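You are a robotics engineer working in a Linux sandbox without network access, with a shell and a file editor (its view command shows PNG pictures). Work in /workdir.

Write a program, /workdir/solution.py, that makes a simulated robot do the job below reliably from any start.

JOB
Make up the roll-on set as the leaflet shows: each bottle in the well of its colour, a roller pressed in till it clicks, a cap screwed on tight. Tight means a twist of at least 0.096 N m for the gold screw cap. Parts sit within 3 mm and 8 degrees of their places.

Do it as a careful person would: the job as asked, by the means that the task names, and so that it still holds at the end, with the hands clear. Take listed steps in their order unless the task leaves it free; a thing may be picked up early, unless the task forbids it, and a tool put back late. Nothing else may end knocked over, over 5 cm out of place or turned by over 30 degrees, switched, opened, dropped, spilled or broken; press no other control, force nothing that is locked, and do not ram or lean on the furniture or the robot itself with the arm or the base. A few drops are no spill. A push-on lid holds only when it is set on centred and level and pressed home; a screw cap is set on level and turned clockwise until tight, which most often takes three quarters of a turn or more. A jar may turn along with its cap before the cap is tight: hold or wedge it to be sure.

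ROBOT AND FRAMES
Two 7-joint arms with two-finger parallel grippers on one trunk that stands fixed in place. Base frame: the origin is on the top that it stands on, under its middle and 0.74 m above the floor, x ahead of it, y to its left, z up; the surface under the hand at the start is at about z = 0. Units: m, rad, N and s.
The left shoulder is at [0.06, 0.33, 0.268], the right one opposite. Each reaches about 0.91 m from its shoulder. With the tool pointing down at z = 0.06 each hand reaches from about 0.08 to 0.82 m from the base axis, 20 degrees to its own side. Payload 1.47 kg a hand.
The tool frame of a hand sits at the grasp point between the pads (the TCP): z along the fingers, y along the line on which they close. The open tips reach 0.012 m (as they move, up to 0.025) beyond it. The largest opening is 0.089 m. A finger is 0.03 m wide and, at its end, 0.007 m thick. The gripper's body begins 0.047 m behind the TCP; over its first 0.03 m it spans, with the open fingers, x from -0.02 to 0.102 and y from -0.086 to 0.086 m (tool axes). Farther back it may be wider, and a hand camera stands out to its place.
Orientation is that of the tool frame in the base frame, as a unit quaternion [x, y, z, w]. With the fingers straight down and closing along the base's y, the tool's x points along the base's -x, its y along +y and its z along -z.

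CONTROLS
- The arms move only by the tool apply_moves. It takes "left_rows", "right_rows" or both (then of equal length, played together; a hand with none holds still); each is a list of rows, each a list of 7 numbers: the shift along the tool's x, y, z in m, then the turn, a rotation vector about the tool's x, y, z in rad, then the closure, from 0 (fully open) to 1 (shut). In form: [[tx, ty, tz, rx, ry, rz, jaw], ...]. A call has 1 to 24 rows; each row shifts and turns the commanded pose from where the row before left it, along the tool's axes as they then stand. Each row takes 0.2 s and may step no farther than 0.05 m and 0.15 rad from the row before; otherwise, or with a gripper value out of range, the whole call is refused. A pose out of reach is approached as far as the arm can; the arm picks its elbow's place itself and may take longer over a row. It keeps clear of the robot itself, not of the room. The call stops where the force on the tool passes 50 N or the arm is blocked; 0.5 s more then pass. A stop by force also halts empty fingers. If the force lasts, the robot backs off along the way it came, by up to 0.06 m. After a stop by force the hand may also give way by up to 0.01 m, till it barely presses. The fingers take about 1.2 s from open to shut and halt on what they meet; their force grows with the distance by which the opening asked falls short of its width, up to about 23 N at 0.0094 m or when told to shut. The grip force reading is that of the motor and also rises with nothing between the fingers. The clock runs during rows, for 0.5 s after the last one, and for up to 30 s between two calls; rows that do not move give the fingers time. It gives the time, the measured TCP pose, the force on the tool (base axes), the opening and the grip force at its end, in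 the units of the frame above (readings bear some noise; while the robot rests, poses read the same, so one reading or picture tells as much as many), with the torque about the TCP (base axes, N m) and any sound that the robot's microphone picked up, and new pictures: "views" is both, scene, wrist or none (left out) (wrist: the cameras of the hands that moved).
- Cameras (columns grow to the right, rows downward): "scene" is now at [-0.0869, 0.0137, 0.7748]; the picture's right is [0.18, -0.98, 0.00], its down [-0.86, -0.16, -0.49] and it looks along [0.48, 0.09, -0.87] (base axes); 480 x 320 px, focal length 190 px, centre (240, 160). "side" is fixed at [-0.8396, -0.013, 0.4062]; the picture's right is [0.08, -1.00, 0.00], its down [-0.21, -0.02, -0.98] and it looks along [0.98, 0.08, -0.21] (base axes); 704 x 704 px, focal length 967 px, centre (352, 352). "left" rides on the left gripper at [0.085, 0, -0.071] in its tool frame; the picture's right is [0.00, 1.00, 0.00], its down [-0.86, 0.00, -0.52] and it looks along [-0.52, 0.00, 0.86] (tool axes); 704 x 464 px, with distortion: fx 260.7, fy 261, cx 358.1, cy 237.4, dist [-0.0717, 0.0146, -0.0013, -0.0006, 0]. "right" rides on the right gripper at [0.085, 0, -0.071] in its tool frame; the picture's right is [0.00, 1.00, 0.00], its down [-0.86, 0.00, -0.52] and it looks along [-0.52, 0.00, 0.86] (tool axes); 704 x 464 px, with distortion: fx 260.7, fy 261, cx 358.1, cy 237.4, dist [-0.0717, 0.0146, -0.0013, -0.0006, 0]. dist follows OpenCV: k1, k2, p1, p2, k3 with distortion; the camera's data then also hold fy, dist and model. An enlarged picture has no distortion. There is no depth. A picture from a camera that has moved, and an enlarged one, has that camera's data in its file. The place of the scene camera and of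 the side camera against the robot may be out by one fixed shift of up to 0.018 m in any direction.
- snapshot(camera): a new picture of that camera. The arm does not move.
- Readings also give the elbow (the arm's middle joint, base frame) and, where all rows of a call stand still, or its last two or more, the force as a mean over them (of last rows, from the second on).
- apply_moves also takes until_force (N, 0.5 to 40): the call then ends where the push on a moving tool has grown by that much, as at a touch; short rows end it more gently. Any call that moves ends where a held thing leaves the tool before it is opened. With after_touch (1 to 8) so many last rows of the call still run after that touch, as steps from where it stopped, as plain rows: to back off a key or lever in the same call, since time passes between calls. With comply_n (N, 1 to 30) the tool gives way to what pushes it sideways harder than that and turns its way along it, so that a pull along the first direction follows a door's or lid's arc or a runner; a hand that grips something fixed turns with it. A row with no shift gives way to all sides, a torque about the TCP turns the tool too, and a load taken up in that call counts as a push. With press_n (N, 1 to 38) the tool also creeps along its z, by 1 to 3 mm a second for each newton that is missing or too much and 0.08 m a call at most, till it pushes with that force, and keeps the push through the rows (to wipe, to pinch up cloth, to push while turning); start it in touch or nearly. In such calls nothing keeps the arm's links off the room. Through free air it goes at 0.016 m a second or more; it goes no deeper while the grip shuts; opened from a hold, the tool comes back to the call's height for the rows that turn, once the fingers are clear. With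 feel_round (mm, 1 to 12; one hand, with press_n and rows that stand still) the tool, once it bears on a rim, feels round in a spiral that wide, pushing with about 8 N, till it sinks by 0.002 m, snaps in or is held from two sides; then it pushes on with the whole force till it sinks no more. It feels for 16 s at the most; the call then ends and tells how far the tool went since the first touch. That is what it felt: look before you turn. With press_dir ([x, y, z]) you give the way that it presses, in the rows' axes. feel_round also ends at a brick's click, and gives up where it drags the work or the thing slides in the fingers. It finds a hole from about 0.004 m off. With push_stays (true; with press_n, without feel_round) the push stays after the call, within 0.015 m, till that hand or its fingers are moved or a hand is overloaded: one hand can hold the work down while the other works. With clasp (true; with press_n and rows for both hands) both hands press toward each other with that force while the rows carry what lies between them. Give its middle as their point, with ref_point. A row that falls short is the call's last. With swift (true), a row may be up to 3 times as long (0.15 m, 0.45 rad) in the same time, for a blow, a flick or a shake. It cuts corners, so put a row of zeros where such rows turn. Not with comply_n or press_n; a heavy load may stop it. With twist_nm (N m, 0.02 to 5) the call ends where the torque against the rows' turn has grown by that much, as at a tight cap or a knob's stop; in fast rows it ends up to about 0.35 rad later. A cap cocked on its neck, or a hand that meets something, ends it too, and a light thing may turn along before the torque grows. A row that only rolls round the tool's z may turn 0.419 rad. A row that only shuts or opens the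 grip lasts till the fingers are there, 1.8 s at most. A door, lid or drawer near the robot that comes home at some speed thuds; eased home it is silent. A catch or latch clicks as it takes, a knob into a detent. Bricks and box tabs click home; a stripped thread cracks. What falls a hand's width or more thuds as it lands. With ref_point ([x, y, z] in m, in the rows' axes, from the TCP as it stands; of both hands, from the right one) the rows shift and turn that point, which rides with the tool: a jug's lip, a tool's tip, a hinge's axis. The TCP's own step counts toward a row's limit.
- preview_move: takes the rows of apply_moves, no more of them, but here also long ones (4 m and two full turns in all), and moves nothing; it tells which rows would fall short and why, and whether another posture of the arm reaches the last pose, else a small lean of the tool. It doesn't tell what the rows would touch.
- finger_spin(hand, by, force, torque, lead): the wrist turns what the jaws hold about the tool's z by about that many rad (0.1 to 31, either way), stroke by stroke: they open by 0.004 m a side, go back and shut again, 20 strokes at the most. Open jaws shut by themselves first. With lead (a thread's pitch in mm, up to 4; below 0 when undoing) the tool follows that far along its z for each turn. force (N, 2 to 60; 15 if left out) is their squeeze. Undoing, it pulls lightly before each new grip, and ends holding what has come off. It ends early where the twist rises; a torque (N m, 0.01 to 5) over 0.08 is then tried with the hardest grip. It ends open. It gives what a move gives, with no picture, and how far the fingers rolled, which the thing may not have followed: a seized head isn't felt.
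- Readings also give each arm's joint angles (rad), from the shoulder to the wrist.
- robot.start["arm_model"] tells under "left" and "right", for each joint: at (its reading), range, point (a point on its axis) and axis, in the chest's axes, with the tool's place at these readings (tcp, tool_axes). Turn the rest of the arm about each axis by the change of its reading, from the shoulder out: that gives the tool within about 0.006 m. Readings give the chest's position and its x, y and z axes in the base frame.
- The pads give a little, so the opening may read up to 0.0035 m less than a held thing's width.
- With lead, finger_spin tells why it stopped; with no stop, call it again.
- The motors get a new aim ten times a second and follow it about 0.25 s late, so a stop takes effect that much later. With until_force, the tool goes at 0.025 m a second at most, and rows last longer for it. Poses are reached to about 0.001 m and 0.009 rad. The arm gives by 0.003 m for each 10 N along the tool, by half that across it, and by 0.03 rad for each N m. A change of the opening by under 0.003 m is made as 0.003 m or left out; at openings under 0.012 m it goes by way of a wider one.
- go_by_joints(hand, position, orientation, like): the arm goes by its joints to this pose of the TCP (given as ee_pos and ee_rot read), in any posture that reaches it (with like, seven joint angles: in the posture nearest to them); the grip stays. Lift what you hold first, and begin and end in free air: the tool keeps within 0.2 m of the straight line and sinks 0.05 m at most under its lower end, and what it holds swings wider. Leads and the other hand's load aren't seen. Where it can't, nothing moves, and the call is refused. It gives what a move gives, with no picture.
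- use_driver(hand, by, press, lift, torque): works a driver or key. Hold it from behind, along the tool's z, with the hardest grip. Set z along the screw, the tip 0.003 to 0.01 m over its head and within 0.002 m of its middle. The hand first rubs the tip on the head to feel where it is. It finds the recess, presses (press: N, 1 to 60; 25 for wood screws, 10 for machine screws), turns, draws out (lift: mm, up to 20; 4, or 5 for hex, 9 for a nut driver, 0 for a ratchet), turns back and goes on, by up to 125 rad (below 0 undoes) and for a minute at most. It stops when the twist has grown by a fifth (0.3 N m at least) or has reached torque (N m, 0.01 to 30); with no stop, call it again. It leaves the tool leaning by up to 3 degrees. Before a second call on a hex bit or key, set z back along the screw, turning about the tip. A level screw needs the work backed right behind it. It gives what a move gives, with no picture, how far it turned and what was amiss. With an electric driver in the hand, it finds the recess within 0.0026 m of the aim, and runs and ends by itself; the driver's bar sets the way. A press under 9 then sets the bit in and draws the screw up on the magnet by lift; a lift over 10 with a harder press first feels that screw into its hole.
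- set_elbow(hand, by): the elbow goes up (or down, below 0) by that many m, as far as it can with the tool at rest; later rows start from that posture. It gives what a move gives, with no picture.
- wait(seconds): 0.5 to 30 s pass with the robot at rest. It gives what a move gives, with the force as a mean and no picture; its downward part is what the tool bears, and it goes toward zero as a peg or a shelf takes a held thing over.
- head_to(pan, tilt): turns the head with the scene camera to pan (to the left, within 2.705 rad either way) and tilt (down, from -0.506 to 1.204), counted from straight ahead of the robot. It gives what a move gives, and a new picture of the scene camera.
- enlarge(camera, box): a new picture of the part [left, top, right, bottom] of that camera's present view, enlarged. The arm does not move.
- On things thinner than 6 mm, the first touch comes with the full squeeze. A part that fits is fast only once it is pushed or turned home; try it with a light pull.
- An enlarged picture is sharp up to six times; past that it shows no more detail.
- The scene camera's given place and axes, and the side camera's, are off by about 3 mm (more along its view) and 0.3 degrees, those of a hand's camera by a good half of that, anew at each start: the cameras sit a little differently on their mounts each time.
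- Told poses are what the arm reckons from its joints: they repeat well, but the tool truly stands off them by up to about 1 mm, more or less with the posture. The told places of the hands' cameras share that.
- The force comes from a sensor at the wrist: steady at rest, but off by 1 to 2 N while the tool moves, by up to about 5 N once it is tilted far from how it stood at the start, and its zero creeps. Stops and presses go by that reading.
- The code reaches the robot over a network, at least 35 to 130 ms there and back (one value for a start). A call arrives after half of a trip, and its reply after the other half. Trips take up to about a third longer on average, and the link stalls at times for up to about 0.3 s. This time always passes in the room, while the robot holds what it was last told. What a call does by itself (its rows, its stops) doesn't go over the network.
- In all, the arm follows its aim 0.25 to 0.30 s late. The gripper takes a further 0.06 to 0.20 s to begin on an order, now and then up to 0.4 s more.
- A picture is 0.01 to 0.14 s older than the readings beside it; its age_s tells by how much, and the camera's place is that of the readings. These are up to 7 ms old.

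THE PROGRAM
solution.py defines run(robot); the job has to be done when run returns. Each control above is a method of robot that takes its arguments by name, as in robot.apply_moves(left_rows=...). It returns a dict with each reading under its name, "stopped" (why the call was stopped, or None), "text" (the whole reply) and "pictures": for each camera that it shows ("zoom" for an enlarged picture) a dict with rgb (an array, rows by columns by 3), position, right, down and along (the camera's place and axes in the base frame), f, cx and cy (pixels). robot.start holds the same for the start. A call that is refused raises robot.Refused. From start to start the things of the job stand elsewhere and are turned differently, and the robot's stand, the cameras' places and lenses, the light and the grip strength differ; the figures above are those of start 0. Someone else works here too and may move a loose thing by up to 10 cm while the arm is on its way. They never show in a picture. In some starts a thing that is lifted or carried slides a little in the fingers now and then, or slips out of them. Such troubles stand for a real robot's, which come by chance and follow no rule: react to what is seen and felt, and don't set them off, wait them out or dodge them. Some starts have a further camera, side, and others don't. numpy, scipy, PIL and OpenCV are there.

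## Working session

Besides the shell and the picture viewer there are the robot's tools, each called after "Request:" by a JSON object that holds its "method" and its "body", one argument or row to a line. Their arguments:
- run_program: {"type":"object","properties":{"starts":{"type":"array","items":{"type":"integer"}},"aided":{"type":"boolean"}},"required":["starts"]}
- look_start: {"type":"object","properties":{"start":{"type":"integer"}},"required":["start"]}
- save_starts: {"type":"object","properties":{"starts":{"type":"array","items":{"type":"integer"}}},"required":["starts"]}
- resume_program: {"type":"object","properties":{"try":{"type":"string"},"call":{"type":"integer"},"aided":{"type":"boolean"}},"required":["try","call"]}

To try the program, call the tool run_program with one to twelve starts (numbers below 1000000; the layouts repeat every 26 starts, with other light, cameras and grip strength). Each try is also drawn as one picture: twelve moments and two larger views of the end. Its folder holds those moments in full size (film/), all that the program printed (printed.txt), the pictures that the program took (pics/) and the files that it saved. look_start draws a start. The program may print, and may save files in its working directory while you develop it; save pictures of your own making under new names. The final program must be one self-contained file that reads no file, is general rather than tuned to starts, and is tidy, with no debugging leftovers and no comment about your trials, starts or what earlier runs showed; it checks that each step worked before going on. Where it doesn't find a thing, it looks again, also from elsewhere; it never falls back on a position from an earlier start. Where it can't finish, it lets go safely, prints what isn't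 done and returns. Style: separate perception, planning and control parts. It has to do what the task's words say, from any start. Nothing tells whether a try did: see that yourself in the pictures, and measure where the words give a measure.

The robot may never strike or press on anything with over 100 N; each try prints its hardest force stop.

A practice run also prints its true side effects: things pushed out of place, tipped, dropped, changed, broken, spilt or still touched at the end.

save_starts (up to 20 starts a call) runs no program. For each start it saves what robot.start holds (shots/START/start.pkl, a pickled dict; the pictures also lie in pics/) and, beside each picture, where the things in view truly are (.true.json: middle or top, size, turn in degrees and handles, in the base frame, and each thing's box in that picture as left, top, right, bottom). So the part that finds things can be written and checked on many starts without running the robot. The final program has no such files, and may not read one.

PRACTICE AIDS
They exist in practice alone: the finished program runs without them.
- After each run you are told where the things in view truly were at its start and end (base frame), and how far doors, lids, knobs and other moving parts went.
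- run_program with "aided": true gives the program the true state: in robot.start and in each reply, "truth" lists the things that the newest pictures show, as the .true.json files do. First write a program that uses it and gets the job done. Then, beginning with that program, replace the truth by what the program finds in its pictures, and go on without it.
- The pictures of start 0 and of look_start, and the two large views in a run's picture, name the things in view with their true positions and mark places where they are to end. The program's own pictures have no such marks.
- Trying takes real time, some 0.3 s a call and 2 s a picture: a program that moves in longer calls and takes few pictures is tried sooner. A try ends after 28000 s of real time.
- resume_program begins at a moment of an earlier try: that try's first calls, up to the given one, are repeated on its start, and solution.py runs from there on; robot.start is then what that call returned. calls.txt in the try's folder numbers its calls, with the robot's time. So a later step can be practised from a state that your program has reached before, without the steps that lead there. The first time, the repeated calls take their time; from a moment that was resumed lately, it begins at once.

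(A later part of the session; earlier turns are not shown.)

View /workdir/dev/m1.png

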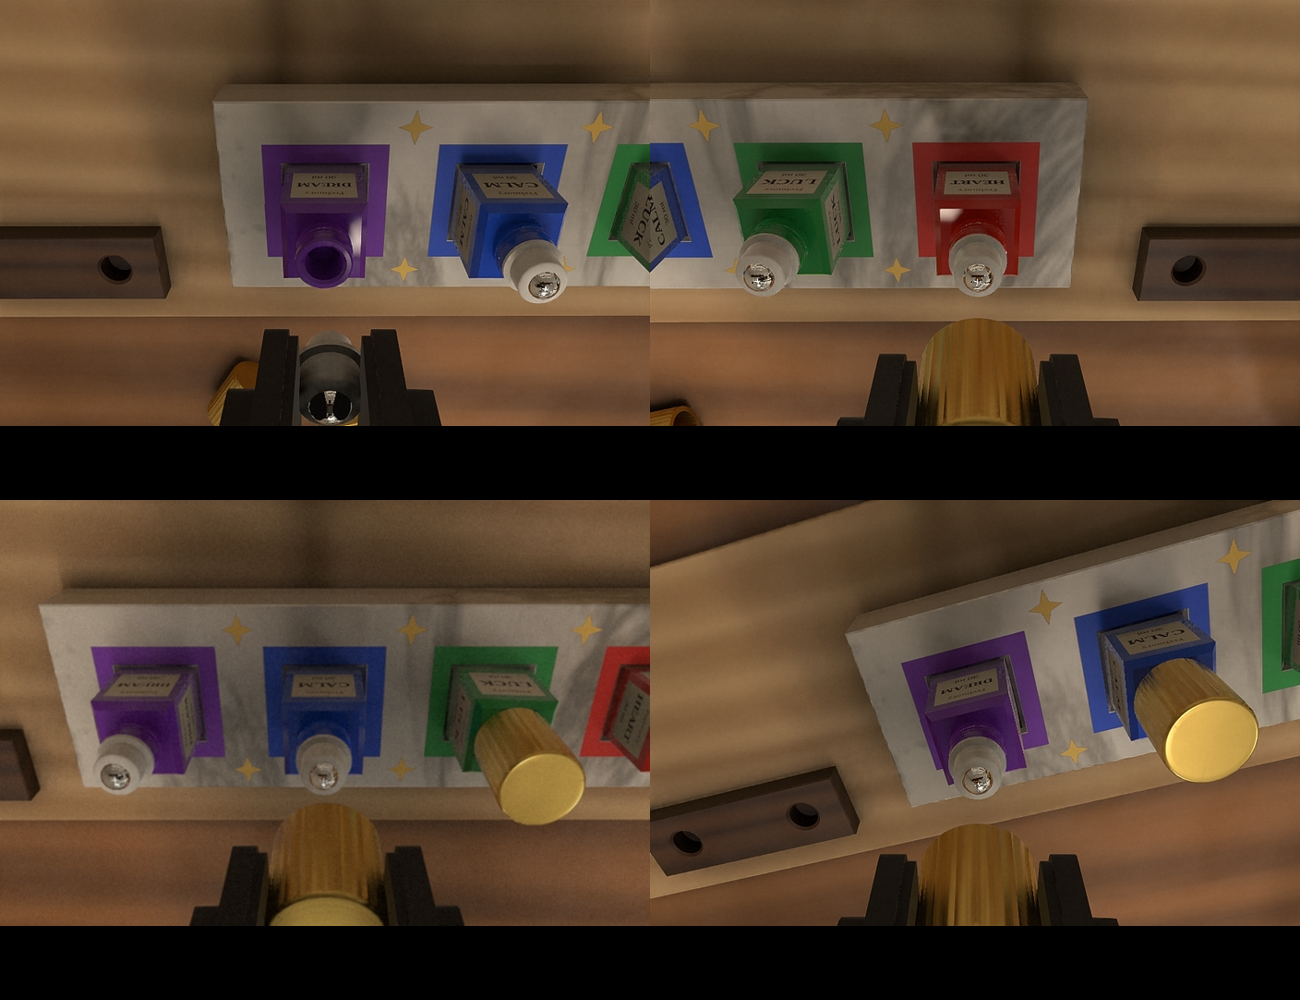

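Request:
{"method": "run_program", "body": {
  "starts": [1022,1023,1024,1025,1026,1027,1028,1029,1030,1031,1032,1033]
}}

```text
start 1022: the program ran to its end; ended at 958 s after 540 calls; force stops 0; side effects: none; picture: runs/061_start1022/film.png
truly, at the start (base frame, m): purple roll-on bottle middle [0.48, 0.182, 0.042], turned -27.0 degrees; blue roll-on bottle middle [0.591, 0.136, 0.014], turned 30.0 degrees; green roll-on bottle middle [0.181, 0.076, 0.014], turned -55.0 degrees; red roll-on bottle middle [0.418, -0.035, 0.014], turned -63.0 degrees; roller ball insert middle [0.373, -0.063, 0.008], turned 87.0 degrees; roller ball insert middle [0.561, 0.247, 0.017], turned -102.0 degrees; roller ball insert middle [0.274, -0.128, 0.008], turned -57.0 degrees; roller ball insert middle [0.231, 0.11, 0.008], turned 143.0 degrees; gold screw cap middle [0.692, 0.358, 0.013], turned 33.0 degrees; gold screw cap middle [0.517, 0.298, 0.022], turned 100.0 degrees; gold screw cap middle [0.164, 0.014, 0.018], turned 128.0 degrees; gold screw cap middle [0.197, -0.146, 0.022], turned -33.0 degrees; roll-on set leaflet middle [0.56, -0.077, 0.133], turned -135.0 degrees; marble oil stand middle [0.339, 0.064, 0.024], turned -135.0 degrees; roll-on board middle [0.339, 0.064, 0.011], turned -135.0 degrees
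truly, at the end (base frame, m): purple roll-on bottle middle [0.408, 0.132, 0.052], turned -47.0 degrees; blue roll-on bottle middle [0.362, 0.086, 0.052], turned -47.0 degrees; green roll-on bottle middle [0.317, 0.041, 0.052], turned 43.0 degrees; red roll-on bottle middle [0.272, -0.004, 0.052], turned -137.0 degrees; roller ball insert middle [0.272, -0.004, 0.088], turned 145.0 degrees; roller ball insert middle [0.317, 0.041, 0.088], turned -118.0 degrees; roller ball insert middle [0.408, 0.132, 0.088], turned -55.0 degrees; roller ball insert middle [0.362, 0.086, 0.088], turned 34.0 degrees; gold screw cap middle [0.362, 0.086, 0.09], turned 62.0 degrees; gold screw cap middle [0.317, 0.041, 0.09], turned 45.0 degrees; gold screw cap middle [0.408, 0.132, 0.09], turned 19.0 degrees; gold screw cap middle [0.272, -0.004, 0.09], turned -132.0 degrees; marble oil stand middle [0.34, 0.064, 0.024], turned -135.0 degrees; roll-on board middle [0.34, 0.064, 0.011], turned -135.0 degrees; roll-on set leaflet middle [0.56, -0.077, 0.133], turned -135.0 degrees
The set is made up.

start 1023: the program ran to its end; ended at 1186 s after 645 calls; force stops 0; side effects: none; picture: runs/061_start1023/film.png
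truly, at the start (base frame, m): purple roll-on bottle middle [0.575, 0.176, 0.014], turned 59.0 degrees; blue roll-on bottle middle [0.633, 0.255, 0.014], turned -133.0 degrees; green roll-on bottle middle [0.09, -0.207, 0.014], turned 116.0 degrees; red roll-on bottle middle [0.392, 0.083, 0.042], turned -39.0 degrees; roller ball insert middle [0.459, 0.25, 0.017], turned -64.0 degrees; roller ball insert middle [0.542, 0.4, 0.018], turned -136.0 degrees; roller ball insert middle [0.225, 0.016, 0.017], turned -14.0 degrees; roller ball insert middle [0.201, 0.094, 0.018], turned -77.0 degrees; gold screw cap middle [0.592, 0.238, 0.013], turned 26.0 degrees; gold screw cap middle [0.57, 0.36, 0.022], turned -14.0 degrees; gold screw cap middle [0.163, -0.05, 0.022], turned 139.0 degrees; gold screw cap middle [0.1, -0.029, 0.022], turned -44.0 degrees; roll-on set leaflet middle [0.525, -0.048, 0.133], turned -137.0 degrees; marble oil stand middle [0.339, 0.134, 0.024], turned -135.0 degrees; roll-on board middle [0.339, 0.134, 0.011], turned -135.0 degrees
truly, at the end (base frame, m): purple roll-on bottle middle [0.407, 0.202, 0.052], turned -47.0 degrees; blue roll-on bottle middle [0.362, 0.157, 0.052], turned -47.0 degrees; green roll-on bottle middle [0.317, 0.112, 0.052], turned -47.0 degrees; red roll-on bottle middle [0.272, 0.066, 0.052], turned 43.0 degrees; roller ball insert middle [0.407, 0.202, 0.088], turned -152.0 degrees; roller ball insert middle [0.272, 0.066, 0.088], turned 32.0 degrees; roller ball insert middle [0.317, 0.112, 0.088], turned 58.0 degrees; gold screw cap middle [0.317, 0.112, 0.09], turned 164.0 degrees; gold screw cap middle [0.272, 0.066, 0.09], turned 46.0 degrees; gold screw cap middle [0.362, 0.157, 0.09], turned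 -163.0 degrees; gold screw cap middle [0.407, 0.202, 0.09], turned 31.0 degrees; marble oil stand middle [0.34, 0.134, 0.024], turned -135.0 degrees; roll-on set leaflet middle [0.525, -0.048, 0.133], turned -137.0 degrees; roll-on board middle [0.34, 0.134, 0.011], turned -135.0 degrees
The set is made up.

start 1024: the program ran to its end; ended at 1096 s after 567 calls; force stops 0; side effects: none; picture: runs/061_start1024/film.png
truly, at the start (base frame, m): purple roll-on bottle middle [0.465, 0.247, 0.042], turned 112.0 degrees; blue roll-on bottle middle [0.529, 0.317, 0.042], turned 165.0 degrees; green roll-on bottle middle [0.236, 0.22, 0.014], turned 32.0 degrees; red roll-on bottle middle [0.294, -0.068, 0.014], turned 8.0 degrees; roller ball insert middle [0.512, 0.176, 0.008], turned 103.0 degrees; roller ball insert middle [0.425, 0.343, 0.008], turned 81.0 degrees; roller ball insert middle [0.351, 0.023, 0.008], turned -107.0 degrees; roller ball insert middle [0.202, -0.133, 0.009], turned -122.0 degrees; gold screw cap middle [0.692, 0.386, 0.013], turned -164.0 degrees; gold screw cap middle [0.542, 0.408, 0.022], turned -156.0 degrees; gold screw cap middle [0.115, -0.168, 0.018], turned 174.0 degrees; gold screw cap middle [0.104, -0.065, 0.022], turned 8.0 degrees; roll-on set leaflet middle [0.475, -0.068, 0.133], turned -136.0 degrees; marble oil stand middle [0.339, 0.134, 0.024], turned -135.0 degrees; roll-on board middle [0.339, 0.134, 0.011], turned -135.0 degrees
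truly, at the end (base frame, m): purple roll-on bottle middle [0.407, 0.202, 0.052], turned 133.0 degrees; blue roll-on bottle middle [0.362, 0.157, 0.052], turned -47.0 degrees; green roll-on bottle middle [0.317, 0.112, 0.052], turned -137.0 degrees; red roll-on bottle middle [0.272, 0.067, 0.052], turned 133.0 degrees; roller ball insert middle [0.272, 0.067, 0.088], turned -96.0 degrees; roller ball insert middle [0.407, 0.202, 0.088], turned -167.0 degrees; roller ball insert middle [0.317, 0.112, 0.088], turned -13.0 degrees; roller ball insert middle [0.362, 0.157, 0.088], turned 102.0 degrees; gold screw cap middle [0.272, 0.067, 0.09], turned -178.0 degrees; gold screw cap middle [0.317, 0.112, 0.09], turned -136.0 degrees; gold screw cap middle [0.407, 0.202, 0.09], turned -95.0 degrees; gold screw cap middle [0.362, 0.157, 0.09], turned -103.0 degrees; roll-on set leaflet middle [0.475, -0.068, 0.133], turned -136.0 degrees; marble oil stand middle [0.339, 0.134, 0.024], turned -135.0 degrees; roll-on board middle [0.339, 0.134, 0.011], turned -135.0 degrees
The set is made up.

start 1025: the program ran to its end; ended at 1194 s after 659 calls; force stops 0; side effects: none; picture: runs/061_start1025/film.png
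truly, at the start (base frame, m): purple roll-on bottle middle [0.523, 0.161, 0.033], turned 72.0 degrees; blue roll-on bottle middle [0.19, 0.166, 0.014], turned 76.0 degrees; green roll-on bottle middle [0.19, -0.035, 0.042], turned 128.0 degrees; red roll-on bottle middle [0.325, 0.021, 0.042], turned -19.0 degrees; roller ball insert middle [0.445, 0.297, 0.024], turned -135.0 degrees; roller ball insert middle [0.354, 0.238, 0.017], turned 63.0 degrees; roller ball insert middle [0.42, 0.09, 0.008], turned 166.0 degrees; roller ball insert middle [0.139, -0.104, 0.017], turned 120.0 degrees; gold screw cap middle [0.657, 0.462, 0.013], turned 64.0 degrees; gold screw cap middle [0.57, 0.344, 0.022], turned 82.0 degrees; gold screw cap middle [0.066, -0.118, 0.018], turned -135.0 degrees; gold screw cap middle [0.105, -0.048, 0.022], turned -157.0 degrees; roll-on set leaflet middle [0.51, -0.018, 0.133], turned -132.0 degrees; marble oil stand middle [0.339, 0.134, 0.024], turned -135.0 degrees; roll-on board middle [0.339, 0.134, 0.011], turned -135.0 degrees
truly, at the end (base frame, m): purple roll-on bottle middle [0.408, 0.202, 0.052], turned 133.0 degrees; blue roll-on bottle middle [0.362, 0.157, 0.052], turned 133.0 degrees; green roll-on bottle middle [0.317, 0.112, 0.052], turned -137.0 degrees; red roll-on bottle middle [0.272, 0.066, 0.052], turned 43.0 degrees; roller ball insert middle [0.272, 0.066, 0.088], turned 88.0 degrees; roller ball insert middle [0.362, 0.157, 0.088], turned -113.0 degrees; roller ball insert middle [0.408, 0.202, 0.088], turned -119.0 degrees; roller ball insert middle [0.317, 0.112, 0.088], turned -127.0 degrees; gold screw cap middle [0.317, 0.112, 0.09], turned 166.0 degrees; gold screw cap middle [0.272, 0.066, 0.09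], turned 42.0 degrees; gold screw cap middle [0.408, 0.202, 0.09], turned -107.0 degrees; gold screw cap middle [0.362, 0.157, 0.09], turned -52.0 degrees; roll-on set leaflet middle [0.521, -0.025, 0.133], turned -130.0 degrees; marble oil stand middle [0.34, 0.134, 0.024], turned -135.0 degrees; roll-on board middle [0.34, 0.134, 0.011], turned -135.0 degrees
Setback: the gold cap left the right hand
The set is made up.

start 1026: the program ran to its end; ended at 1052 s after 578 calls; force stops 0; side effects: none; picture: runs/061_start1026/film.png
truly, at the start (base frame, m): purple roll-on bottle middle [0.503, 0.053, 0.014], turned -88.0 degrees; blue roll-on bottle middle [0.575, 0.144, 0.014], turned -172.0 degrees; green roll-on bottle middle [0.172, 0.07, 0.014], turned -146.0 degrees; red roll-on bottle middle [0.205, -0.112, 0.042], turned 162.0 degrees; roller ball insert middle [0.481, 0.206, 0.018], turned 25.0 degrees; roller ball insert middle [0.502, 0.327, 0.017], turned -43.0 degrees; roller ball insert middle [0.217, -0.034, 0.018], turned 64.0 degrees; roller ball insert middle [0.272, 0.124, 0.008], turned 170.0 degrees; gold screw cap middle [0.529, 0.285, 0.022], turned 19.0 degrees; gold screw cap middle [0.646, 0.302, 0.016], turned 59.0 degrees; gold screw cap middle [0.159, -0.246, 0.013], turned -35.0 degrees; gold screw cap middle [0.134, -0.02, 0.018], turned -178.0 degrees; roll-on set leaflet middle [0.544, -0.082, 0.133], turned -134.0 degrees; marble oil stand middle [0.339, 0.064, 0.024], turned -135.0 degrees; roll-on board middle [0.339, 0.064, 0.011], turned -135.0 degrees
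truly, at the end (base frame, m): purple roll-on bottle middle [0.407, 0.132, 0.052], turned 133.0 degrees; blue roll-on bottle middle [0.362, 0.086, 0.052], turned -47.0 degrees; green roll-on bottle middle [0.317, 0.041, 0.052], turned -47.0 degrees; red roll-on bottle middle [0.272, -0.004, 0.052], turned -137.0 degrees; roller ball insert middle [0.272, -0.004, 0.088], turned -123.0 degrees; roller ball insert middle [0.317, 0.041, 0.088], turned 54.0 degrees; roller ball insert middle [0.407, 0.132, 0.088], turned 98.0 degrees; roller ball insert middle [0.362, 0.086, 0.088], turned -64.0 degrees; gold screw cap middle [0.272, -0.004, 0.09], turned 41.0 degrees; gold screw cap middle [0.317, 0.041, 0.09], turned 43.0 degrees; gold screw cap middle [0.362, 0.086, 0.09], turned 27.0 degrees; gold screw cap middle [0.407, 0.132, 0.09], turned 12.0 degrees; marble oil stand middle [0.339, 0.064, 0.024], turned -135.0 degrees; roll-on board middle [0.339, 0.064, 0.011], turned -135.0 degrees; roll-on set leaflet middle [0.544, -0.082, 0.133], turned -134.0 degrees
The set is made up.

start 1027: the program ran to its end; ended at 996 s after 534 calls; force stops 0; side effects: none; picture: runs/061_start1027/film.png
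truly, at the start (base frame, m): purple roll-on bottle middle [0.472, 0.259, 0.042], turned 150.0 degrees; blue roll-on bottle middle [0.639, 0.25, 0.014], turned -97.0 degrees; green roll-on bottle middle [0.166, -0.033, 0.042], turned 151.0 degrees; red roll-on bottle middle [0.28, -0.089, 0.028], turned 29.0 degrees; roller ball insert middle [0.546, 0.203, 0.008], turned 70.0 degrees; roller ball insert middle [0.505, 0.301, 0.017], turned 32.0 degrees; roller ball insert middle [0.202, 0.156, 0.009], turned -64.0 degrees; gold screw cap middle [0.425, 0.341, 0.018], turned 160.0 degrees; gold screw cap middle [0.541, 0.364, 0.022], turned -91.0 degrees; gold screw cap middle [0.099, -0.181, 0.013], turned -121.0 degrees; gold screw cap middle [0.2, -0.089, 0.022], turned -151.0 degrees; roll-on set leaflet middle [0.511, -0.036, 0.133], turned -139.0 degrees; marble oil stand middle [0.339, 0.134, 0.024], turned -135.0 degrees; roll-on board middle [0.339, 0.134, 0.011], turned -135.0 degrees
truly, at the end (base frame, m): purple roll-on bottle middle [0.408, 0.202, 0.052], turned -47.0 degrees; blue roll-on bottle middle [0.362, 0.157, 0.052], turned 133.0 degrees; green roll-on bottle middle [0.317, 0.112, 0.052], turned 133.0 degrees; red roll-on bottle middle [0.272, 0.066, 0.052], turned 133.0 degrees; roller ball insert middle [0.362, 0.157, 0.088], turned -154.0 degrees; roller ball insert middle [0.272, 0.066, 0.088], turned -96.0 degrees; roller ball insert middle [0.408, 0.202, 0.088], turned -41.0 degrees; roller ball insert middle [0.317, 0.112, 0.088], turned -13.0 degrees; gold screw cap middle [0.317, 0.112, 0.09], turned -150.0 degrees; gold screw cap middle [0.408, 0.202, 0.09], turned -135.0 degrees; gold screw cap middle [0.362, 0.157, 0.09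], turned 165.0 degrees; gold screw cap middle [0.272, 0.066, 0.09], turned 46.0 degrees; roll-on set leaflet middle [0.511, -0.036, 0.133], turned -139.0 degrees; marble oil stand middle [0.34, 0.134, 0.024], turned -135.0 degrees; roll-on board middle [0.34, 0.134, 0.011], turned -135.0 degrees
The set is made up.

start 1028: the program ran to its end; ended at 995 s after 542 calls; force stops 0; side effects: none; picture: runs/061_start1028/film.png
truly, at the start (base frame, m): purple roll-on bottle middle [0.496, 0.16, 0.033], turned -130.0 degrees; blue roll-on bottle middle [0.544, 0.261, 0.042], turned -148.0 degrees; green roll-on bottle middle [0.198, -0.069, 0.042], turned -94.0 degrees; red roll-on bottle middle [0.386, 0.027, 0.019], turned 56.0 degrees; roller ball insert middle [0.48, 0.262, 0.017], turned 1.0 degrees; roller ball insert middle [0.377, 0.262, 0.017], turned -44.0 degrees; roller ball insert middle [0.259, -0.081, 0.009], turned -160.0 degrees; roller ball insert middle [0.109, -0.086, 0.017], turned -77.0 degrees; gold screw cap middle [0.535, 0.32, 0.022], turned 73.0 degrees; gold screw cap middle [0.632, 0.343, 0.022], turned 152.0 degrees; gold screw cap middle [0.101, 0.133, 0.013], turned 159.0 degrees; gold screw cap middle [0.159, -0.245, 0.013], turned -95.0 degrees; roll-on set leaflet middle [0.472, -0.064, 0.133], turned -130.0 degrees; marble oil stand middle [0.339, 0.134, 0.024], turned -135.0 degrees; roll-on board middle [0.339, 0.134, 0.011], turned -135.0 degrees
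truly, at the end (base frame, m): purple roll-on bottle middle [0.407, 0.202, 0.052], turned -47.0 degrees; blue roll-on bottle middle [0.362, 0.157, 0.052], turned 43.0 degrees; green roll-on bottle middle [0.317, 0.112, 0.052], turned 43.0 degrees; red roll-on bottle middle [0.272, 0.067, 0.052], turned 133.0 degrees; roller ball insert middle [0.407, 0.202, 0.088], turned -117.0 degrees; roller ball insert middle [0.272, 0.067, 0.088], turned -125.0 degrees; roller ball insert middle [0.317, 0.112, 0.088], turned 8.0 degrees; roller ball insert middle [0.362, 0.157, 0.088], turned -156.0 degrees; gold screw cap middle [0.317, 0.112, 0.09], turned -138.0 degrees; gold screw cap middle [0.272, 0.067, 0.09], turned 78.0 degrees; gold screw cap middle [0.407, 0.202, 0.09], turned 165.0 degrees; gold screw cap middle [0.362, 0.157, 0.09], turned 17.0 degrees; roll-on set leaflet middle [0.472, -0.064, 0.133], turned -130.0 degrees; marble oil stand middle [0.34, 0.134, 0.024], turned -135.0 degrees; roll-on board middle [0.34, 0.134, 0.011], turned -135.0 degrees
The set is made up.

start 1029: the program ran to its end; ended at 1930 s after 1051 calls; force stops 0; side effects: pressed on wallx- with the arm or base; picture: runs/061_start1029/film.png
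truly, at the start (base frame, m): purple roll-on bottle middle [0.414, -0.02, 0.03], turned -55.0 degrees; blue roll-on bottle middle [0.393, 0.308, 0.014], turned -36.0 degrees; green roll-on bottle middle [0.131, 0.011, 0.014], turned -4.0 degrees; red roll-on bottle middle [0.292, -0.137, 0.033], turned 45.0 degrees; roller ball insert middle [0.523, 0.169, 0.018], turned 101.0 degrees; roller ball insert middle [0.612, 0.24, 0.018], turned 106.0 degrees; roller ball insert middle [0.341, -0.064, 0.008], turned -44.0 degrees; roller ball insert middle [0.196, 0.044, 0.008], turned 63.0 degrees; gold screw cap middle [0.57, 0.198, 0.022], turned -135.0 degrees; gold screw cap middle [0.54, 0.387, 0.013], turned 148.0 degrees; gold screw cap middle [0.129, -0.143, 0.022], turned -19.0 degrees; gold screw cap middle [0.055, -0.201, 0.016], turned -134.0 degrees; roll-on set leaflet middle [0.518, -0.071, 0.133], turned -138.0 degrees; marble oil stand middle [0.339, 0.064, 0.024], turned -135.0 degrees; roll-on board middle [0.339, 0.064, 0.011], turned -135.0 degrees
truly, at the end (base frame, m): purple roll-on bottle middle [0.408, 0.131, 0.052], turned 43.0 degrees; blue roll-on bottle middle [0.362, 0.086, 0.052], turned -137.0 degrees; green roll-on bottle middle [0.317, 0.041, 0.052], turned 133.0 degrees; red roll-on bottle middle [0.272, -0.004, 0.052], turned 133.0 degrees; roller ball insert middle [0.317, 0.041, 0.088], turned 27.0 degrees; roller ball insert middle [0.272, -0.004, 0.088], turned -153.0 degrees; roller ball insert middle [0.408, 0.131, 0.088], turned 78.0 degrees; roller ball insert middle [0.362, 0.086, 0.088], turned 60.0 degrees; gold screw cap middle [0.317, 0.041, 0.09], turned 72.0 degrees; gold screw cap middle [0.272, -0.004, 0.09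], turned 47.0 degrees; gold screw cap middle [0.362, 0.086, 0.09], turned 43.0 degrees; gold screw cap middle [0.408, 0.131, 0.09], turned 102.0 degrees; marble oil stand middle [0.34, 0.064, 0.024], turned -135.0 degrees; roll-on set leaflet middle [0.518, -0.071, 0.133], turned -138.0 degrees; roll-on board middle [0.34, 0.064, 0.011], turned -135.0 degrees
Setback: the right hand did not get the red bottle
Setback: no gold cap could be taken up
Setback: the right arm was stopped: stopped (right hand): the arm was blocked (forearm on something outside); the commanded pose is now the measured one
The set is made up.

start 1030: the program ran to its end; ended at 1133 s after 591 calls; force stops 0; side effects: none; picture: runs/061_start1030/film.png
truly, at the start (base frame, m): purple roll-on bottle middle [0.432, 0.062, 0.014], turned 5.0 degrees; blue roll-on bottle middle [0.33, 0.292, 0.014], turned -127.0 degrees; green roll-on bottle middle [0.148, -0.065, 0.042], turned 175.0 degrees; red roll-on bottle middle [0.344, -0.024, 0.014], turned -163.0 degrees; roller ball insert middle [0.51, 0.166, 0.008], turned -72.0 degrees; roller ball insert middle [0.268, 0.191, 0.008], turned 172.0 degrees; roller ball insert middle [0.235, -0.047, 0.017], turned -26.0 degrees; roller ball insert middle [0.205, -0.074, 0.017], turned -72.0 degrees; gold screw cap middle [0.591, 0.313, 0.022], turned -163.0 degrees; gold screw cap middle [0.68, 0.43, 0.013], turned -147.0 degrees; gold screw cap middle [0.151, 0.076, 0.017], turned -154.0 degrees; marble oil stand middle [0.339, 0.134, 0.024], turned -135.0 degrees; roll-on board middle [0.339, 0.134, 0.011], turned -135.0 degrees; roll-on set leaflet middle [0.47, -0.078, 0.133], turned -133.0 degrees
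truly, at the end (base frame, m): purple roll-on bottle middle [0.408, 0.202, 0.052], turned 43.0 degrees; blue roll-on bottle middle [0.362, 0.157, 0.052], turned -47.0 degrees; green roll-on bottle middle [0.317, 0.112, 0.052], turned 133.0 degrees; red roll-on bottle middle [0.272, 0.066, 0.052], turned 133.0 degrees; roller ball insert middle [0.408, 0.202, 0.088], turned 61.0 degrees; roller ball insert middle [0.317, 0.112, 0.088], turned 54.0 degrees; roller ball insert middle [0.272, 0.066, 0.088], turned -128.0 degrees; gold screw cap middle [0.317, 0.112, 0.09], turned -133.0 degrees; gold screw cap middle [0.272, 0.066, 0.09], turned 79.0 degrees; gold screw cap middle [0.362, 0.157, 0.09], turned -71.0 degrees; gold screw cap middle [0.408, 0.202, 0.09], turned -64.0 degrees; roll-on set leaflet middle [0.47, -0.078, 0.133], turned -133.0 degrees; marble oil stand middle [0.34, 0.134, 0.024], turned -135.0 degrees; roll-on board middle [0.34, 0.134, 0.011], turned -135.0 degrees
The set is made up.

start 1031: the program ran to its end; ended at 1061 s after 583 calls; force stops 0; side effects: none; picture: runs/061_start1031/film.png
truly, at the start (base frame, m): purple roll-on bottle middle [0.497, 0.278, 0.042], turned 133.0 degrees; blue roll-on bottle middle [0.671, 0.389, 0.014], turned -27.0 degrees; green roll-on bottle middle [0.108, -0.197, 0.014], turned 58.0 degrees; red roll-on bottle middle [0.233, -0.028, 0.042], turned -143.0 degrees; roller ball insert middle [0.457, 0.239, 0.017], turned -104.0 degrees; roller ball insert middle [0.519, 0.402, 0.018], turned 169.0 degrees; roller ball insert middle [0.317, -0.024, 0.008], turned -47.0 degrees; roller ball insert middle [0.127, 0.064, 0.009], turned 61.0 degrees; gold screw cap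 middle [0.279, 0.202, 0.017], turned -174.0 degrees; gold screw cap middle [0.319, 0.247, 0.013], turned 132.0 degrees; gold screw cap middle [0.092, -0.105, 0.022], turned -45.0 degrees; gold screw cap middle [0.092, -0.047, 0.022], turned -118.0 degrees; roll-on set leaflet middle [0.55, -0.012, 0.133], turned -141.0 degrees; marble oil stand middle [0.339, 0.134, 0.024], turned -135.0 degrees; roll-on board middle [0.339, 0.134, 0.011], turned -135.0 degrees
truly, at the end (base frame, m): purple roll-on bottle middle [0.408, 0.202, 0.052], turned 43.0 degrees; blue roll-on bottle middle [0.362, 0.157, 0.052], turned 43.0 degrees; green roll-on bottle middle [0.317, 0.112, 0.052], turned 43.0 degrees; red roll-on bottle middle [0.272, 0.067, 0.052], turned -137.0 degrees; roller ball insert middle [0.272, 0.067, 0.088], turned -120.0 degrees; roller ball insert middle [0.317, 0.112, 0.088], turned -122.0 degrees; roller ball insert middle [0.408, 0.202, 0.088], turned -150.0 degrees; roller ball insert middle [0.362, 0.157, 0.088], turned 31.0 degrees; gold screw cap middle [0.317, 0.112, 0.09], turned -13.0 degrees; gold screw cap middle [0.408, 0.202, 0.09], turned -127.0 degrees; gold screw cap middle [0.272, 0.067, 0.09], turned 46.0 degrees; gold screw cap middle [0.362, 0.157, 0.09], turned -133.0 degrees; roll-on set leaflet middle [0.55, -0.012, 0.133], turned -141.0 degrees; marble oil stand middle [0.34, 0.135, 0.024], turned -135.0 degrees; roll-on board middle [0.34, 0.134, 0.011], turned -135.0 degrees
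The set is made up.

start 1032: the program ran to its end; ended at 1099 s after 597 calls; force stops 0; side effects: none; picture: runs/061_start1032/film.png
truly, at the start (base frame, m): purple roll-on bottle middle [0.549, 0.149, 0.014], turned -118.0 degrees; blue roll-on bottle middle [0.632, 0.331, 0.042], turned 124.0 degrees; green roll-on bottle middle [0.184, -0.2, 0.014], turned 153.0 degrees; red roll-on bottle middle [0.416, 0.036, 0.014], turned -115.0 degrees; roller ball insert middle [0.425, 0.13, 0.018], turned 44.0 degrees; roller ball insert middle [0.52, 0.321, 0.018], turned -41.0 degrees; roller ball insert middle [0.22, -0.033, 0.018], turned -130.0 degrees; roller ball insert middle [0.202, 0.089, 0.018], turned -12.0 degrees; gold screw cap middle [0.517, 0.397, 0.022], turned 138.0 degrees; gold screw cap middle [0.401, 0.322, 0.017], turned 135.0 degrees; gold screw cap middle [0.113, 0.053, 0.016], turned 136.0 degrees; gold screw cap middle [0.148, -0.044, 0.022], turned -140.0 degrees; roll-on set leaflet middle [0.523, -0.042, 0.133], turned -140.0 degrees; marble oil stand middle [0.339, 0.134, 0.024], turned -135.0 degrees; roll-on board middle [0.339, 0.134, 0.011], turned -135.0 degrees
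truly, at the end (base frame, m): purple roll-on bottle middle [0.408, 0.202, 0.052], turned 133.0 degrees; blue roll-on bottle middle [0.362, 0.157, 0.052], turned 133.0 degrees; green roll-on bottle middle [0.317, 0.112, 0.052], turned -137.0 degrees; red roll-on bottle middle [0.272, 0.066, 0.052], turned 133.0 degrees; roller ball insert middle [0.362, 0.157, 0.088], turned -116.0 degrees; roller ball insert middle [0.408, 0.202, 0.088], turned -82.0 degrees; roller ball insert middle [0.317, 0.112, 0.088], turned 30.0 degrees; gold screw cap middle [0.362, 0.157, 0.09], turned -140.0 degrees; gold screw cap middle [0.272, 0.066, 0.09], turned -106.0 degrees; gold screw cap middle [0.317, 0.112, 0.09], turned -98.0 degrees; gold screw cap middle [0.408, 0.202, 0.09], turned -140.0 degrees; roll-on set leaflet middle [0.523, -0.042, 0.133], turned -140.0 degrees; marble oil stand middle [0.34, 0.134, 0.024], turned -135.0 degrees; roll-on board middle [0.34, 0.134, 0.011], turned -135.0 degrees
The set is made up.

start 1033: the program ran to its end; ended at 1005 s after 550 calls; force stops 0; side effects: none; picture: runs/061_start1033/film.png
truly, at the start (base frame, m): purple roll-on bottle middle [0.479, 0.032, 0.014], turned -161.0 degrees; blue roll-on bottle middle [0.439, 0.334, 0.014], turned 17.0 degrees; green roll-on bottle middle [0.189, -0.091, 0.042], turned -14.0 degrees; red roll-on bottle middle [0.392, -0.026, 0.033], turned 149.0 degrees; roller ball insert middle [0.547, 0.171, 0.018], turned 41.0 degrees; roller ball insert middle [0.366, 0.183, 0.018], turned -54.0 degrees; roller ball insert middle [0.216, -0.051, 0.018], turned 140.0 degrees; roller ball insert middle [0.135, -0.063, 0.018], turned -169.0 degrees; gold screw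 cap middle [0.653, 0.275, 0.022], turned -32.0 degrees; gold screw cap middle [0.575, 0.217, 0.022], turned 111.0 degrees; gold screw cap middle [0.228, -0.15, 0.022], turned -110.0 degrees; gold screw cap middle [0.149, 0.081, 0.013], turned -55.0 degrees; roll-on set leaflet middle [0.589, -0.062, 0.133], turned -134.0 degrees; marble oil stand middle [0.375, 0.099, 0.024], turned -135.0 degrees; roll-on board middle [0.375, 0.099, 0.011], turned -135.0 degrees
truly, at the end (base frame, m): purple roll-on bottle middle [0.443, 0.167, 0.052], turned 133.0 degrees; blue roll-on bottle middle [0.398, 0.122, 0.052], turned 133.0 degrees; green roll-on bottle middle [0.352, 0.076, 0.052], turned 133.0 degrees; red roll-on bottle middle [0.307, 0.031, 0.052], turned -137.0 degrees; roller ball insert middle [0.307, 0.031, 0.088], turned 28.0 degrees; roller ball insert middle [0.352, 0.076, 0.088], turned 54.0 degrees; roller ball insert middle [0.443, 0.167, 0.088], turned -150.0 degrees; gold screw cap middle [0.352, 0.076, 0.09], turned -138.0 degrees; gold screw cap middle [0.307, 0.031, 0.09], turned 51.0 degrees; gold screw cap middle [0.398, 0.122, 0.09], turned 49.0 degrees; gold screw cap middle [0.443, 0.167, 0.09], turned -90.0 degrees; marble oil stand middle [0.375, 0.099, 0.024], turned -135.0 degrees; roll-on board middle [0.375, 0.099, 0.011], turned -135.0 degrees; roll-on set leaflet middle [0.589, -0.062, 0.133], turned -134.0 degrees
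The set is made up.
```

View /workdir/runs/061_start1029/film.png

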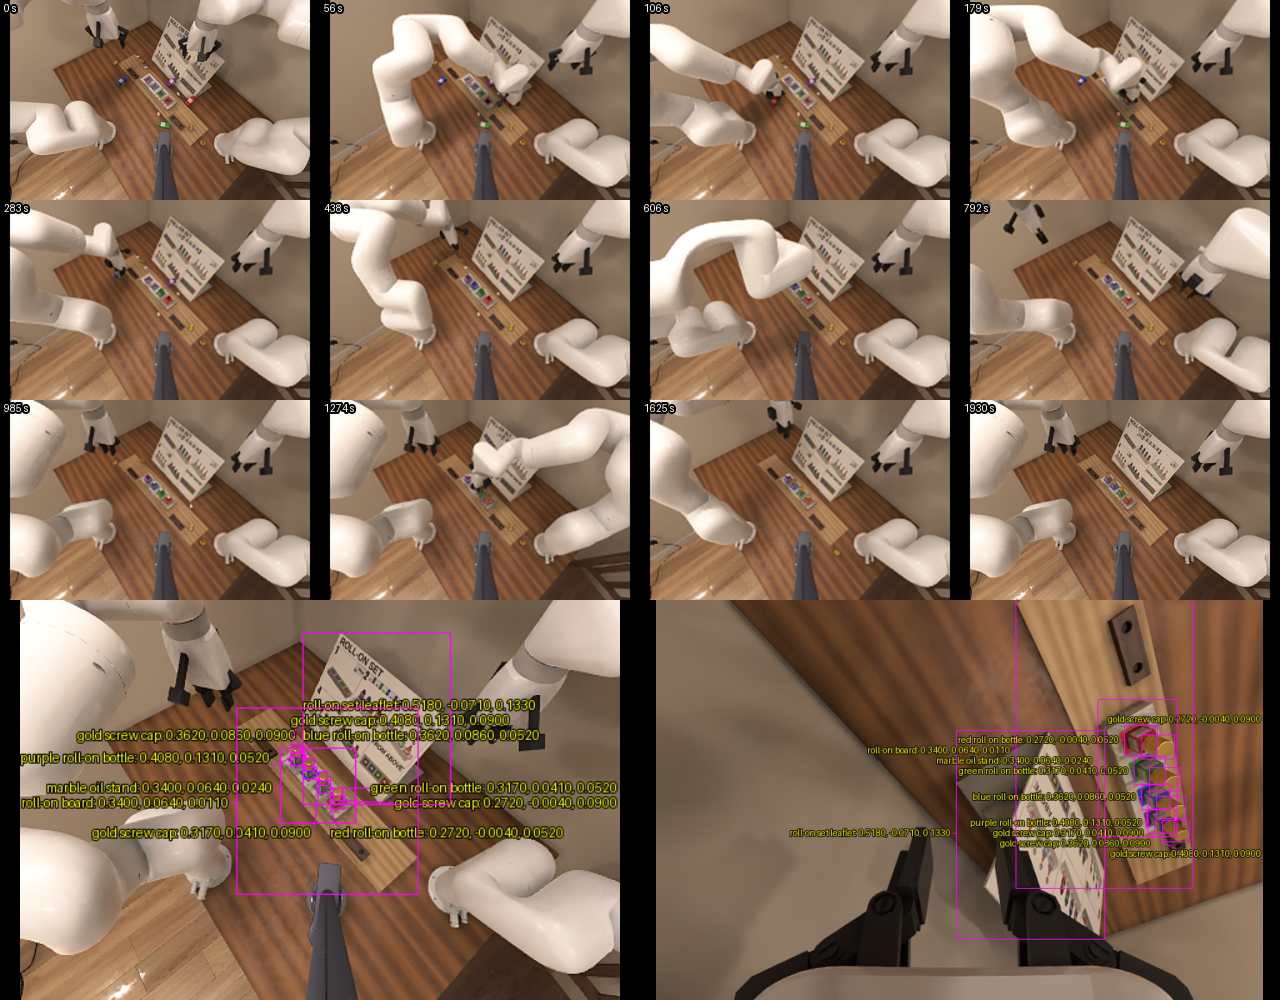

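```bash
cd /workdir && cp solution.py dev/final_061.py && cp -r dev/src dev/src_ctx12a && wc -l dev/src/*.py && cat runs/061_start1029/printed.txt; awk '{print $1,$2,$4}' runs/061_start1029/calls.txt | grep -v -E "enlarge|snapshot|apply_moves" | tr '\n' ';' | fold -w 220; grep -n -i wall solution.py
```

```text
   146 dev/src/10_geometry.py
   111 dev/src/20_models.py
   229 dev/src/30_view.py
    68 dev/src/32_find.py
   190 dev/src/34_parts.py
    41 dev/src/36_scene.py
   281 dev/src/40_arm.py
   367 dev/src/50_plan.py
   244 dev/src/60_control.py
   269 dev/src/70_job.py
   184 dev/src/75_fit.py
  2130 total
Setback: the right hand did not get the red bottle
Setback: no gold cap could be taken up
Setback: the right arm was stopped: stopped (right hand): the arm was blocked (forearm on something outside); the commanded pose is now the measured one
The set is made up.
2 1.9 go_by_joints;4 4.2 go_by_joints;8 6.6 go_by_joints;12 8.3 go_by_joints;19 9.7 go_by_joints;30 14.5 go_by_joints;39 19.2 go_by_joints;55 34.9 go_by_joints;56 44.0 go_by_joints;57 51.2 go_by_joints;64 67.3 go_by_join
ts;65 69.0 go_by_joints;66 70.8 go_by_joints;67 72.5 go_by_joints;68 74.2 go_by_joints;69 76.2 go_by_joints;77 84.7 wait;79 87.5 wait;82 94.6 go_by_joints;83 97.2 go_by_joints;84 98.3 go_by_joints;85 99.5 go_by_joints;91
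 110.5 go_by_joints;93 113.2 go_by_joints;95 114.8 go_by_joints;103 116.3 go_by_joints;112 121.2 go_by_joints;122 126.1 go_by_joints;137 133.5 go_by_joints;144 146.6 go_by_joints;145 147.8 go_by_joints;146 149.0 go_by_jo
ints;147 150.3 go_by_joints;148 152.2 go_by_joints;157 167.6 go_by_joints;158 168.8 go_by_joints;159 170.1 go_by_joints;160 171.5 go_by_joints;161 172.8 go_by_joints;171 198.5 go_by_joints;172 200.7 head_to;174 205.9 go_
by_joints;181 215.8 go_by_joints;182 216.8 go_by_joints;183 218.2 go_by_joints;184 220.2 go_by_joints;185 222.0 go_by_joints;186 224.2 go_by_joints;187 225.8 go_by_joints;196 238.5 go_by_joints;197 239.7 go_by_joints;198
 240.9 go_by_joints;199 242.1 go_by_joints;200 243.2 go_by_joints;201 244.3 go_by_joints;210 258.2 go_by_joints;211 260.2 go_by_joints;212 261.9 go_by_joints;213 263.6 go_by_joints;214 265.6 go_by_joints;215 266.6 go_by_
joints;216 268.7 head_to;218 274.7 go_by_joints;225 285.3 go_by_joints;226 286.7 go_by_joints;227 289.1 go_by_joints;228 291.9 go_by_joints;237 303.6 go_by_joints;238 305.1 go_by_joints;239 306.5 go_by_joints;240 307.9 g
o_by_joints;241 309.2 go_by_joints;242 310.6 go_by_joints;243 311.9 go_by_joints;244 313.3 go_by_joints;245 314.7 go_by_joints;255 334.6 go_by_joints;256 336.9 go_by_joints;262 345.3 go_by_joints;263 346.5 go_by_joints;2
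64 347.5 go_by_joints;265 348.5 go_by_joints;271 360.2 go_by_joints;274 363.1 go_by_joints;276 368.1 go_by_joints;279 372.3 go_by_joints;283 376.6 go_by_joints;290 386.6 go_by_joints;291 388.0 go_by_joints;292 389.4 go_b
y_joints;293 390.8 go_by_joints;294 392.5 go_by_joints;303 403.4 go_by_joints;304 405.9 go_by_joints;305 407.6 go_by_joints;306 408.9 go_by_joints;307 410.1 go_by_joints;318 429.2 go_by_joints;325 440.9 go_by_joints;326 
442.2 go_by_joints;327 443.5 go_by_joints;328 446.5 go_by_joints;337 457.5 go_by_joints;338 459.9 go_by_joints;339 461.8 go_by_joints;340 463.6 go_by_joints;341 465.4 go_by_joints;354 484.4 go_by_joints;361 494.2 go_by_j
oints;362 495.7 go_by_joints;363 497.1 go_by_joints;364 498.5 go_by_joints;365 499.8 go_by_joints;366 501.8 go_by_joints;375 516.5 go_by_joints;376 518.3 go_by_joints;377 519.7 go_by_joints;378 521.0 go_by_joints;379 522
.5 go_by_joints;392 542.8 go_by_joints;393 544.8 go_by_joints;400 554.4 go_by_joints;401 555.5 go_by_joints;402 556.8 go_by_joints;403 558.0 go_by_joints;404 560.0 go_by_joints;413 570.4 go_by_joints;414 572.5 go_by_join
ts;415 574.4 go_by_joints;429 597.3 go_by_joints;430 598.8 go_by_joints;431 601.2 go_by_joints;432 604.2 go_by_joints;433 605.6 go_by_joints;434 607.4 go_by_joints;435 611.3 go_by_joints;436 615.7 go_by_joints;437 618.5 
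go_by_joints;438 621.6 go_by_joints;439 623.7 go_by_joints;440 625.9 go_by_joints;443 628.9 go_by_joints;444 631.9 go_by_joints;446 634.7 go_by_joints;450 638.5 go_by_joints;452 642.7 go_by_joints;459 648.9 go_by_joints;
460 651.5 go_by_joints;463 656.0 go_by_joints;464 657.9 go_by_joints;466 662.0 go_by_joints;470 667.1 go_by_joints;472 671.2 go_by_joints;479 678.7 go_by_joints;480 681.5 go_by_joints;481 683.5 go_by_joints;482 684.9 go_
by_joints;485 693.9 go_by_joints;486 695.7 go_by_joints;487 697.5 go_by_joints;488 699.8 go_by_joints;489 701.1 go_by_joints;490 702.6 go_by_joints;492 706.8 go_by_joints;497 711.2 go_by_joints;499 715.4 go_by_joints;506
 723.9 go_by_joints;507 725.9 go_by_joints;508 728.1 go_by_joints;509 730.4 go_by_joints;510 732.9 go_by_joints;513 741.2 go_by_joints;514 743.3 go_by_joints;515 745.5 go_by_joints;516 747.0 go_by_joints;518 751.2 go_by_
joints;522 756.4 go_by_joints;524 760.6 go_by_joints;530 766.3 go_by_joints;533 770.5 go_by_joints;538 775.1 go_by_joints;542 779.4 go_by_joints;549 783.6 go_by_joints;553 787.9 go_by_joints;558 792.2 go_by_joints;566 79
6.8 go_by_joints;572 799.4 go_by_joints;579 801.9 go_by_joints;587 816.0 go_by_joints;594 833.2 go_by_joints;596 837.2 go_by_joints;600 841.6 go_by_joints;602 845.8 go_by_joints;609 851.7 go_by_joints;610 854.1 go_by_joi
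nts;613 858.0 go_by_joints;614 860.7 go_by_joints;616 864.8 go_by_joints;620 870.0 go_by_joints;622 874.1 go_by_joints;628 880.0 go_by_joints;631 884.2 go_by_joints;636 888.8 go_by_joints;640 893.1 go_by_joints;646 897.3
 go_by_joints;650 901.6 go_by_joints;655 905.9 go_by_joints;662 910.5 go_by_joints;667 912.9 go_by_joints;673 915.4 go_by_joints;679 935.1 go_by_joints;686 951.7 go_by_joints;688 954.4 go_by_joints;692 958.8 go_by_joints
;694 963.0 go_by_joints;701 975.5 go_by_joints;702 985.5 go_by_joints;703 988.2 go_by_joints;710 999.5 go_by_joints;711 1000.7 go_by_joints;712 1001.8 go_by_joints;713 1003.7 go_by_joints;714 1004.9 go_by_joints;715 1007
.9 go_by_joints;724 1018.6 go_by_joints;725 1020.0 go_by_joints;726 1022.1 go_by_joints;727 1023.9 go_by_joints;728 1025.7 go_by_joints;729 1027.5 go_by_joints;743 1047.9 go_by_joints;750 1062.8 go_by_joints;751 1064.6 g
o_by_joints;752 1066.5 go_by_joints;753 1071.9 go_by_joints;762 1083.3 go_by_joints;763 1085.1 go_by_joints;764 1086.5 go_by_joints;765 1087.9 go_by_joints;766 1089.3 go_by_joints;767 1090.2 go_by_joints;775 1156.3 finge
r_spin;782 1166.6 go_by_joints;786 1173.3 go_by_joints;793 1183.3 go_by_joints;794 1184.8 go_by_joints;795 1186.3 go_by_joints;796 1187.8 go_by_joints;797 1190.1 go_by_joints;806 1201.3 go_by_joints;807 1202.8 go_by_join
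ts;808 1204.0 go_by_joints;809 1205.1 go_by_joints;810 1206.3 go_by_joints;818 1274.1 finger_spin;825 1284.3 go_by_joints;832 1294.1 go_by_joints;833 1295.2 go_by_joints;834 1296.6 go_by_joints;835 1297.8 go_by_joints;83
6 1299.7 go_by_joints;845 1314.5 go_by_joints;846 1315.7 go_by_joints;847 1317.1 go_by_joints;848 1318.5 go_by_joints;849 1319.8 go_by_joints;850 1321.2 go_by_joints;858 1388.3 finger_spin;867 1454.1 go_by_joints;868 145
6.2 go_by_joints;869 1458.8 go_by_joints;870 1461.5 go_by_joints;871 1463.2 go_by_joints;872 1464.5 go_by_joints;873 1466.3 go_by_joints;874 1467.9 go_by_joints;875 1470.6 go_by_joints;876 1473.2 go_by_joints;877 1475.3 
go_by_joints;878 1477.3 go_by_joints;880 1503.2 go_by_joints;887 1518.5 go_by_joints;889 1520.5 go_by_joints;890 1522.3 go_by_joints;893 1526.7 go_by_joints;895 1530.8 go_by_joints;899 1550.7 go_by_joints;905 1659.5 wait
;907 1662.1 wait;909 1667.5 go_by_joints;911 1670.2 go_by_joints;913 1672.3 go_by_joints;915 1673.3 go_by_joints;920 1677.9 go_by_joints;922 1682.0 go_by_joints;926 1702.8 go_by_joints;933 1717.3 go_by_joints;935 1720.6 
go_by_joints;936 1722.6 go_by_joints;939 1727.0 go_by_joints;941 1731.1 go_by_joints;945 1737.3 go_by_joints;953 1757.5 go_by_joints;954 1759.0 go_by_joints;955 1760.3 go_by_joints;956 1761.4 go_by_joints;957 1762.5 go_b
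y_joints;958 1763.5 go_by_joints;959 1767.9 go_by_joints;960 1769.5 wait;962 1772.2 wait;963 1773.7 go_by_joints;964 1775.2 go_by_joints;965 1776.5 go_by_joints;966 1777.8 go_by_joints;972 1790.9 go_by_joints;974 1794.5 
go_by_joints;976 1796.8 go_by_joints;979 1797.8 go_by_joints;982 1802.3 go_by_joints;985 1806.5 go_by_joints;991 1812.5 go_by_joints;998 1824.9 go_by_joints;999 1826.1 go_by_joints;1000 1827.3 go_by_joints;1001 1828.5 go
_by_joints;1002 1829.6 go_by_joints;1003 1830.8 go_by_joints;1004 1832.0 go_by_joints;1005 1833.2 go_by_joints;1006 1834.4 go_by_joints;1007 1836.3 go_by_joints;1016 1847.0 go_by_joints;1017 1849.1 go_by_joints;1018 1850
.4 go_by_joints;1019 1851.5 go_by_joints;1020 1852.7 go_by_joints;1021 1853.9 go_by_joints;1029 1920.8 finger_spin;1035 1930.0 go_by_joints;213:    "back wall": Solid(block((-2000, 2000), (-600, -345), (-100, 2000))),
218:    "end wall": Solid(block((602, 800), (-2000, 2000), (-100, 2000))),
```

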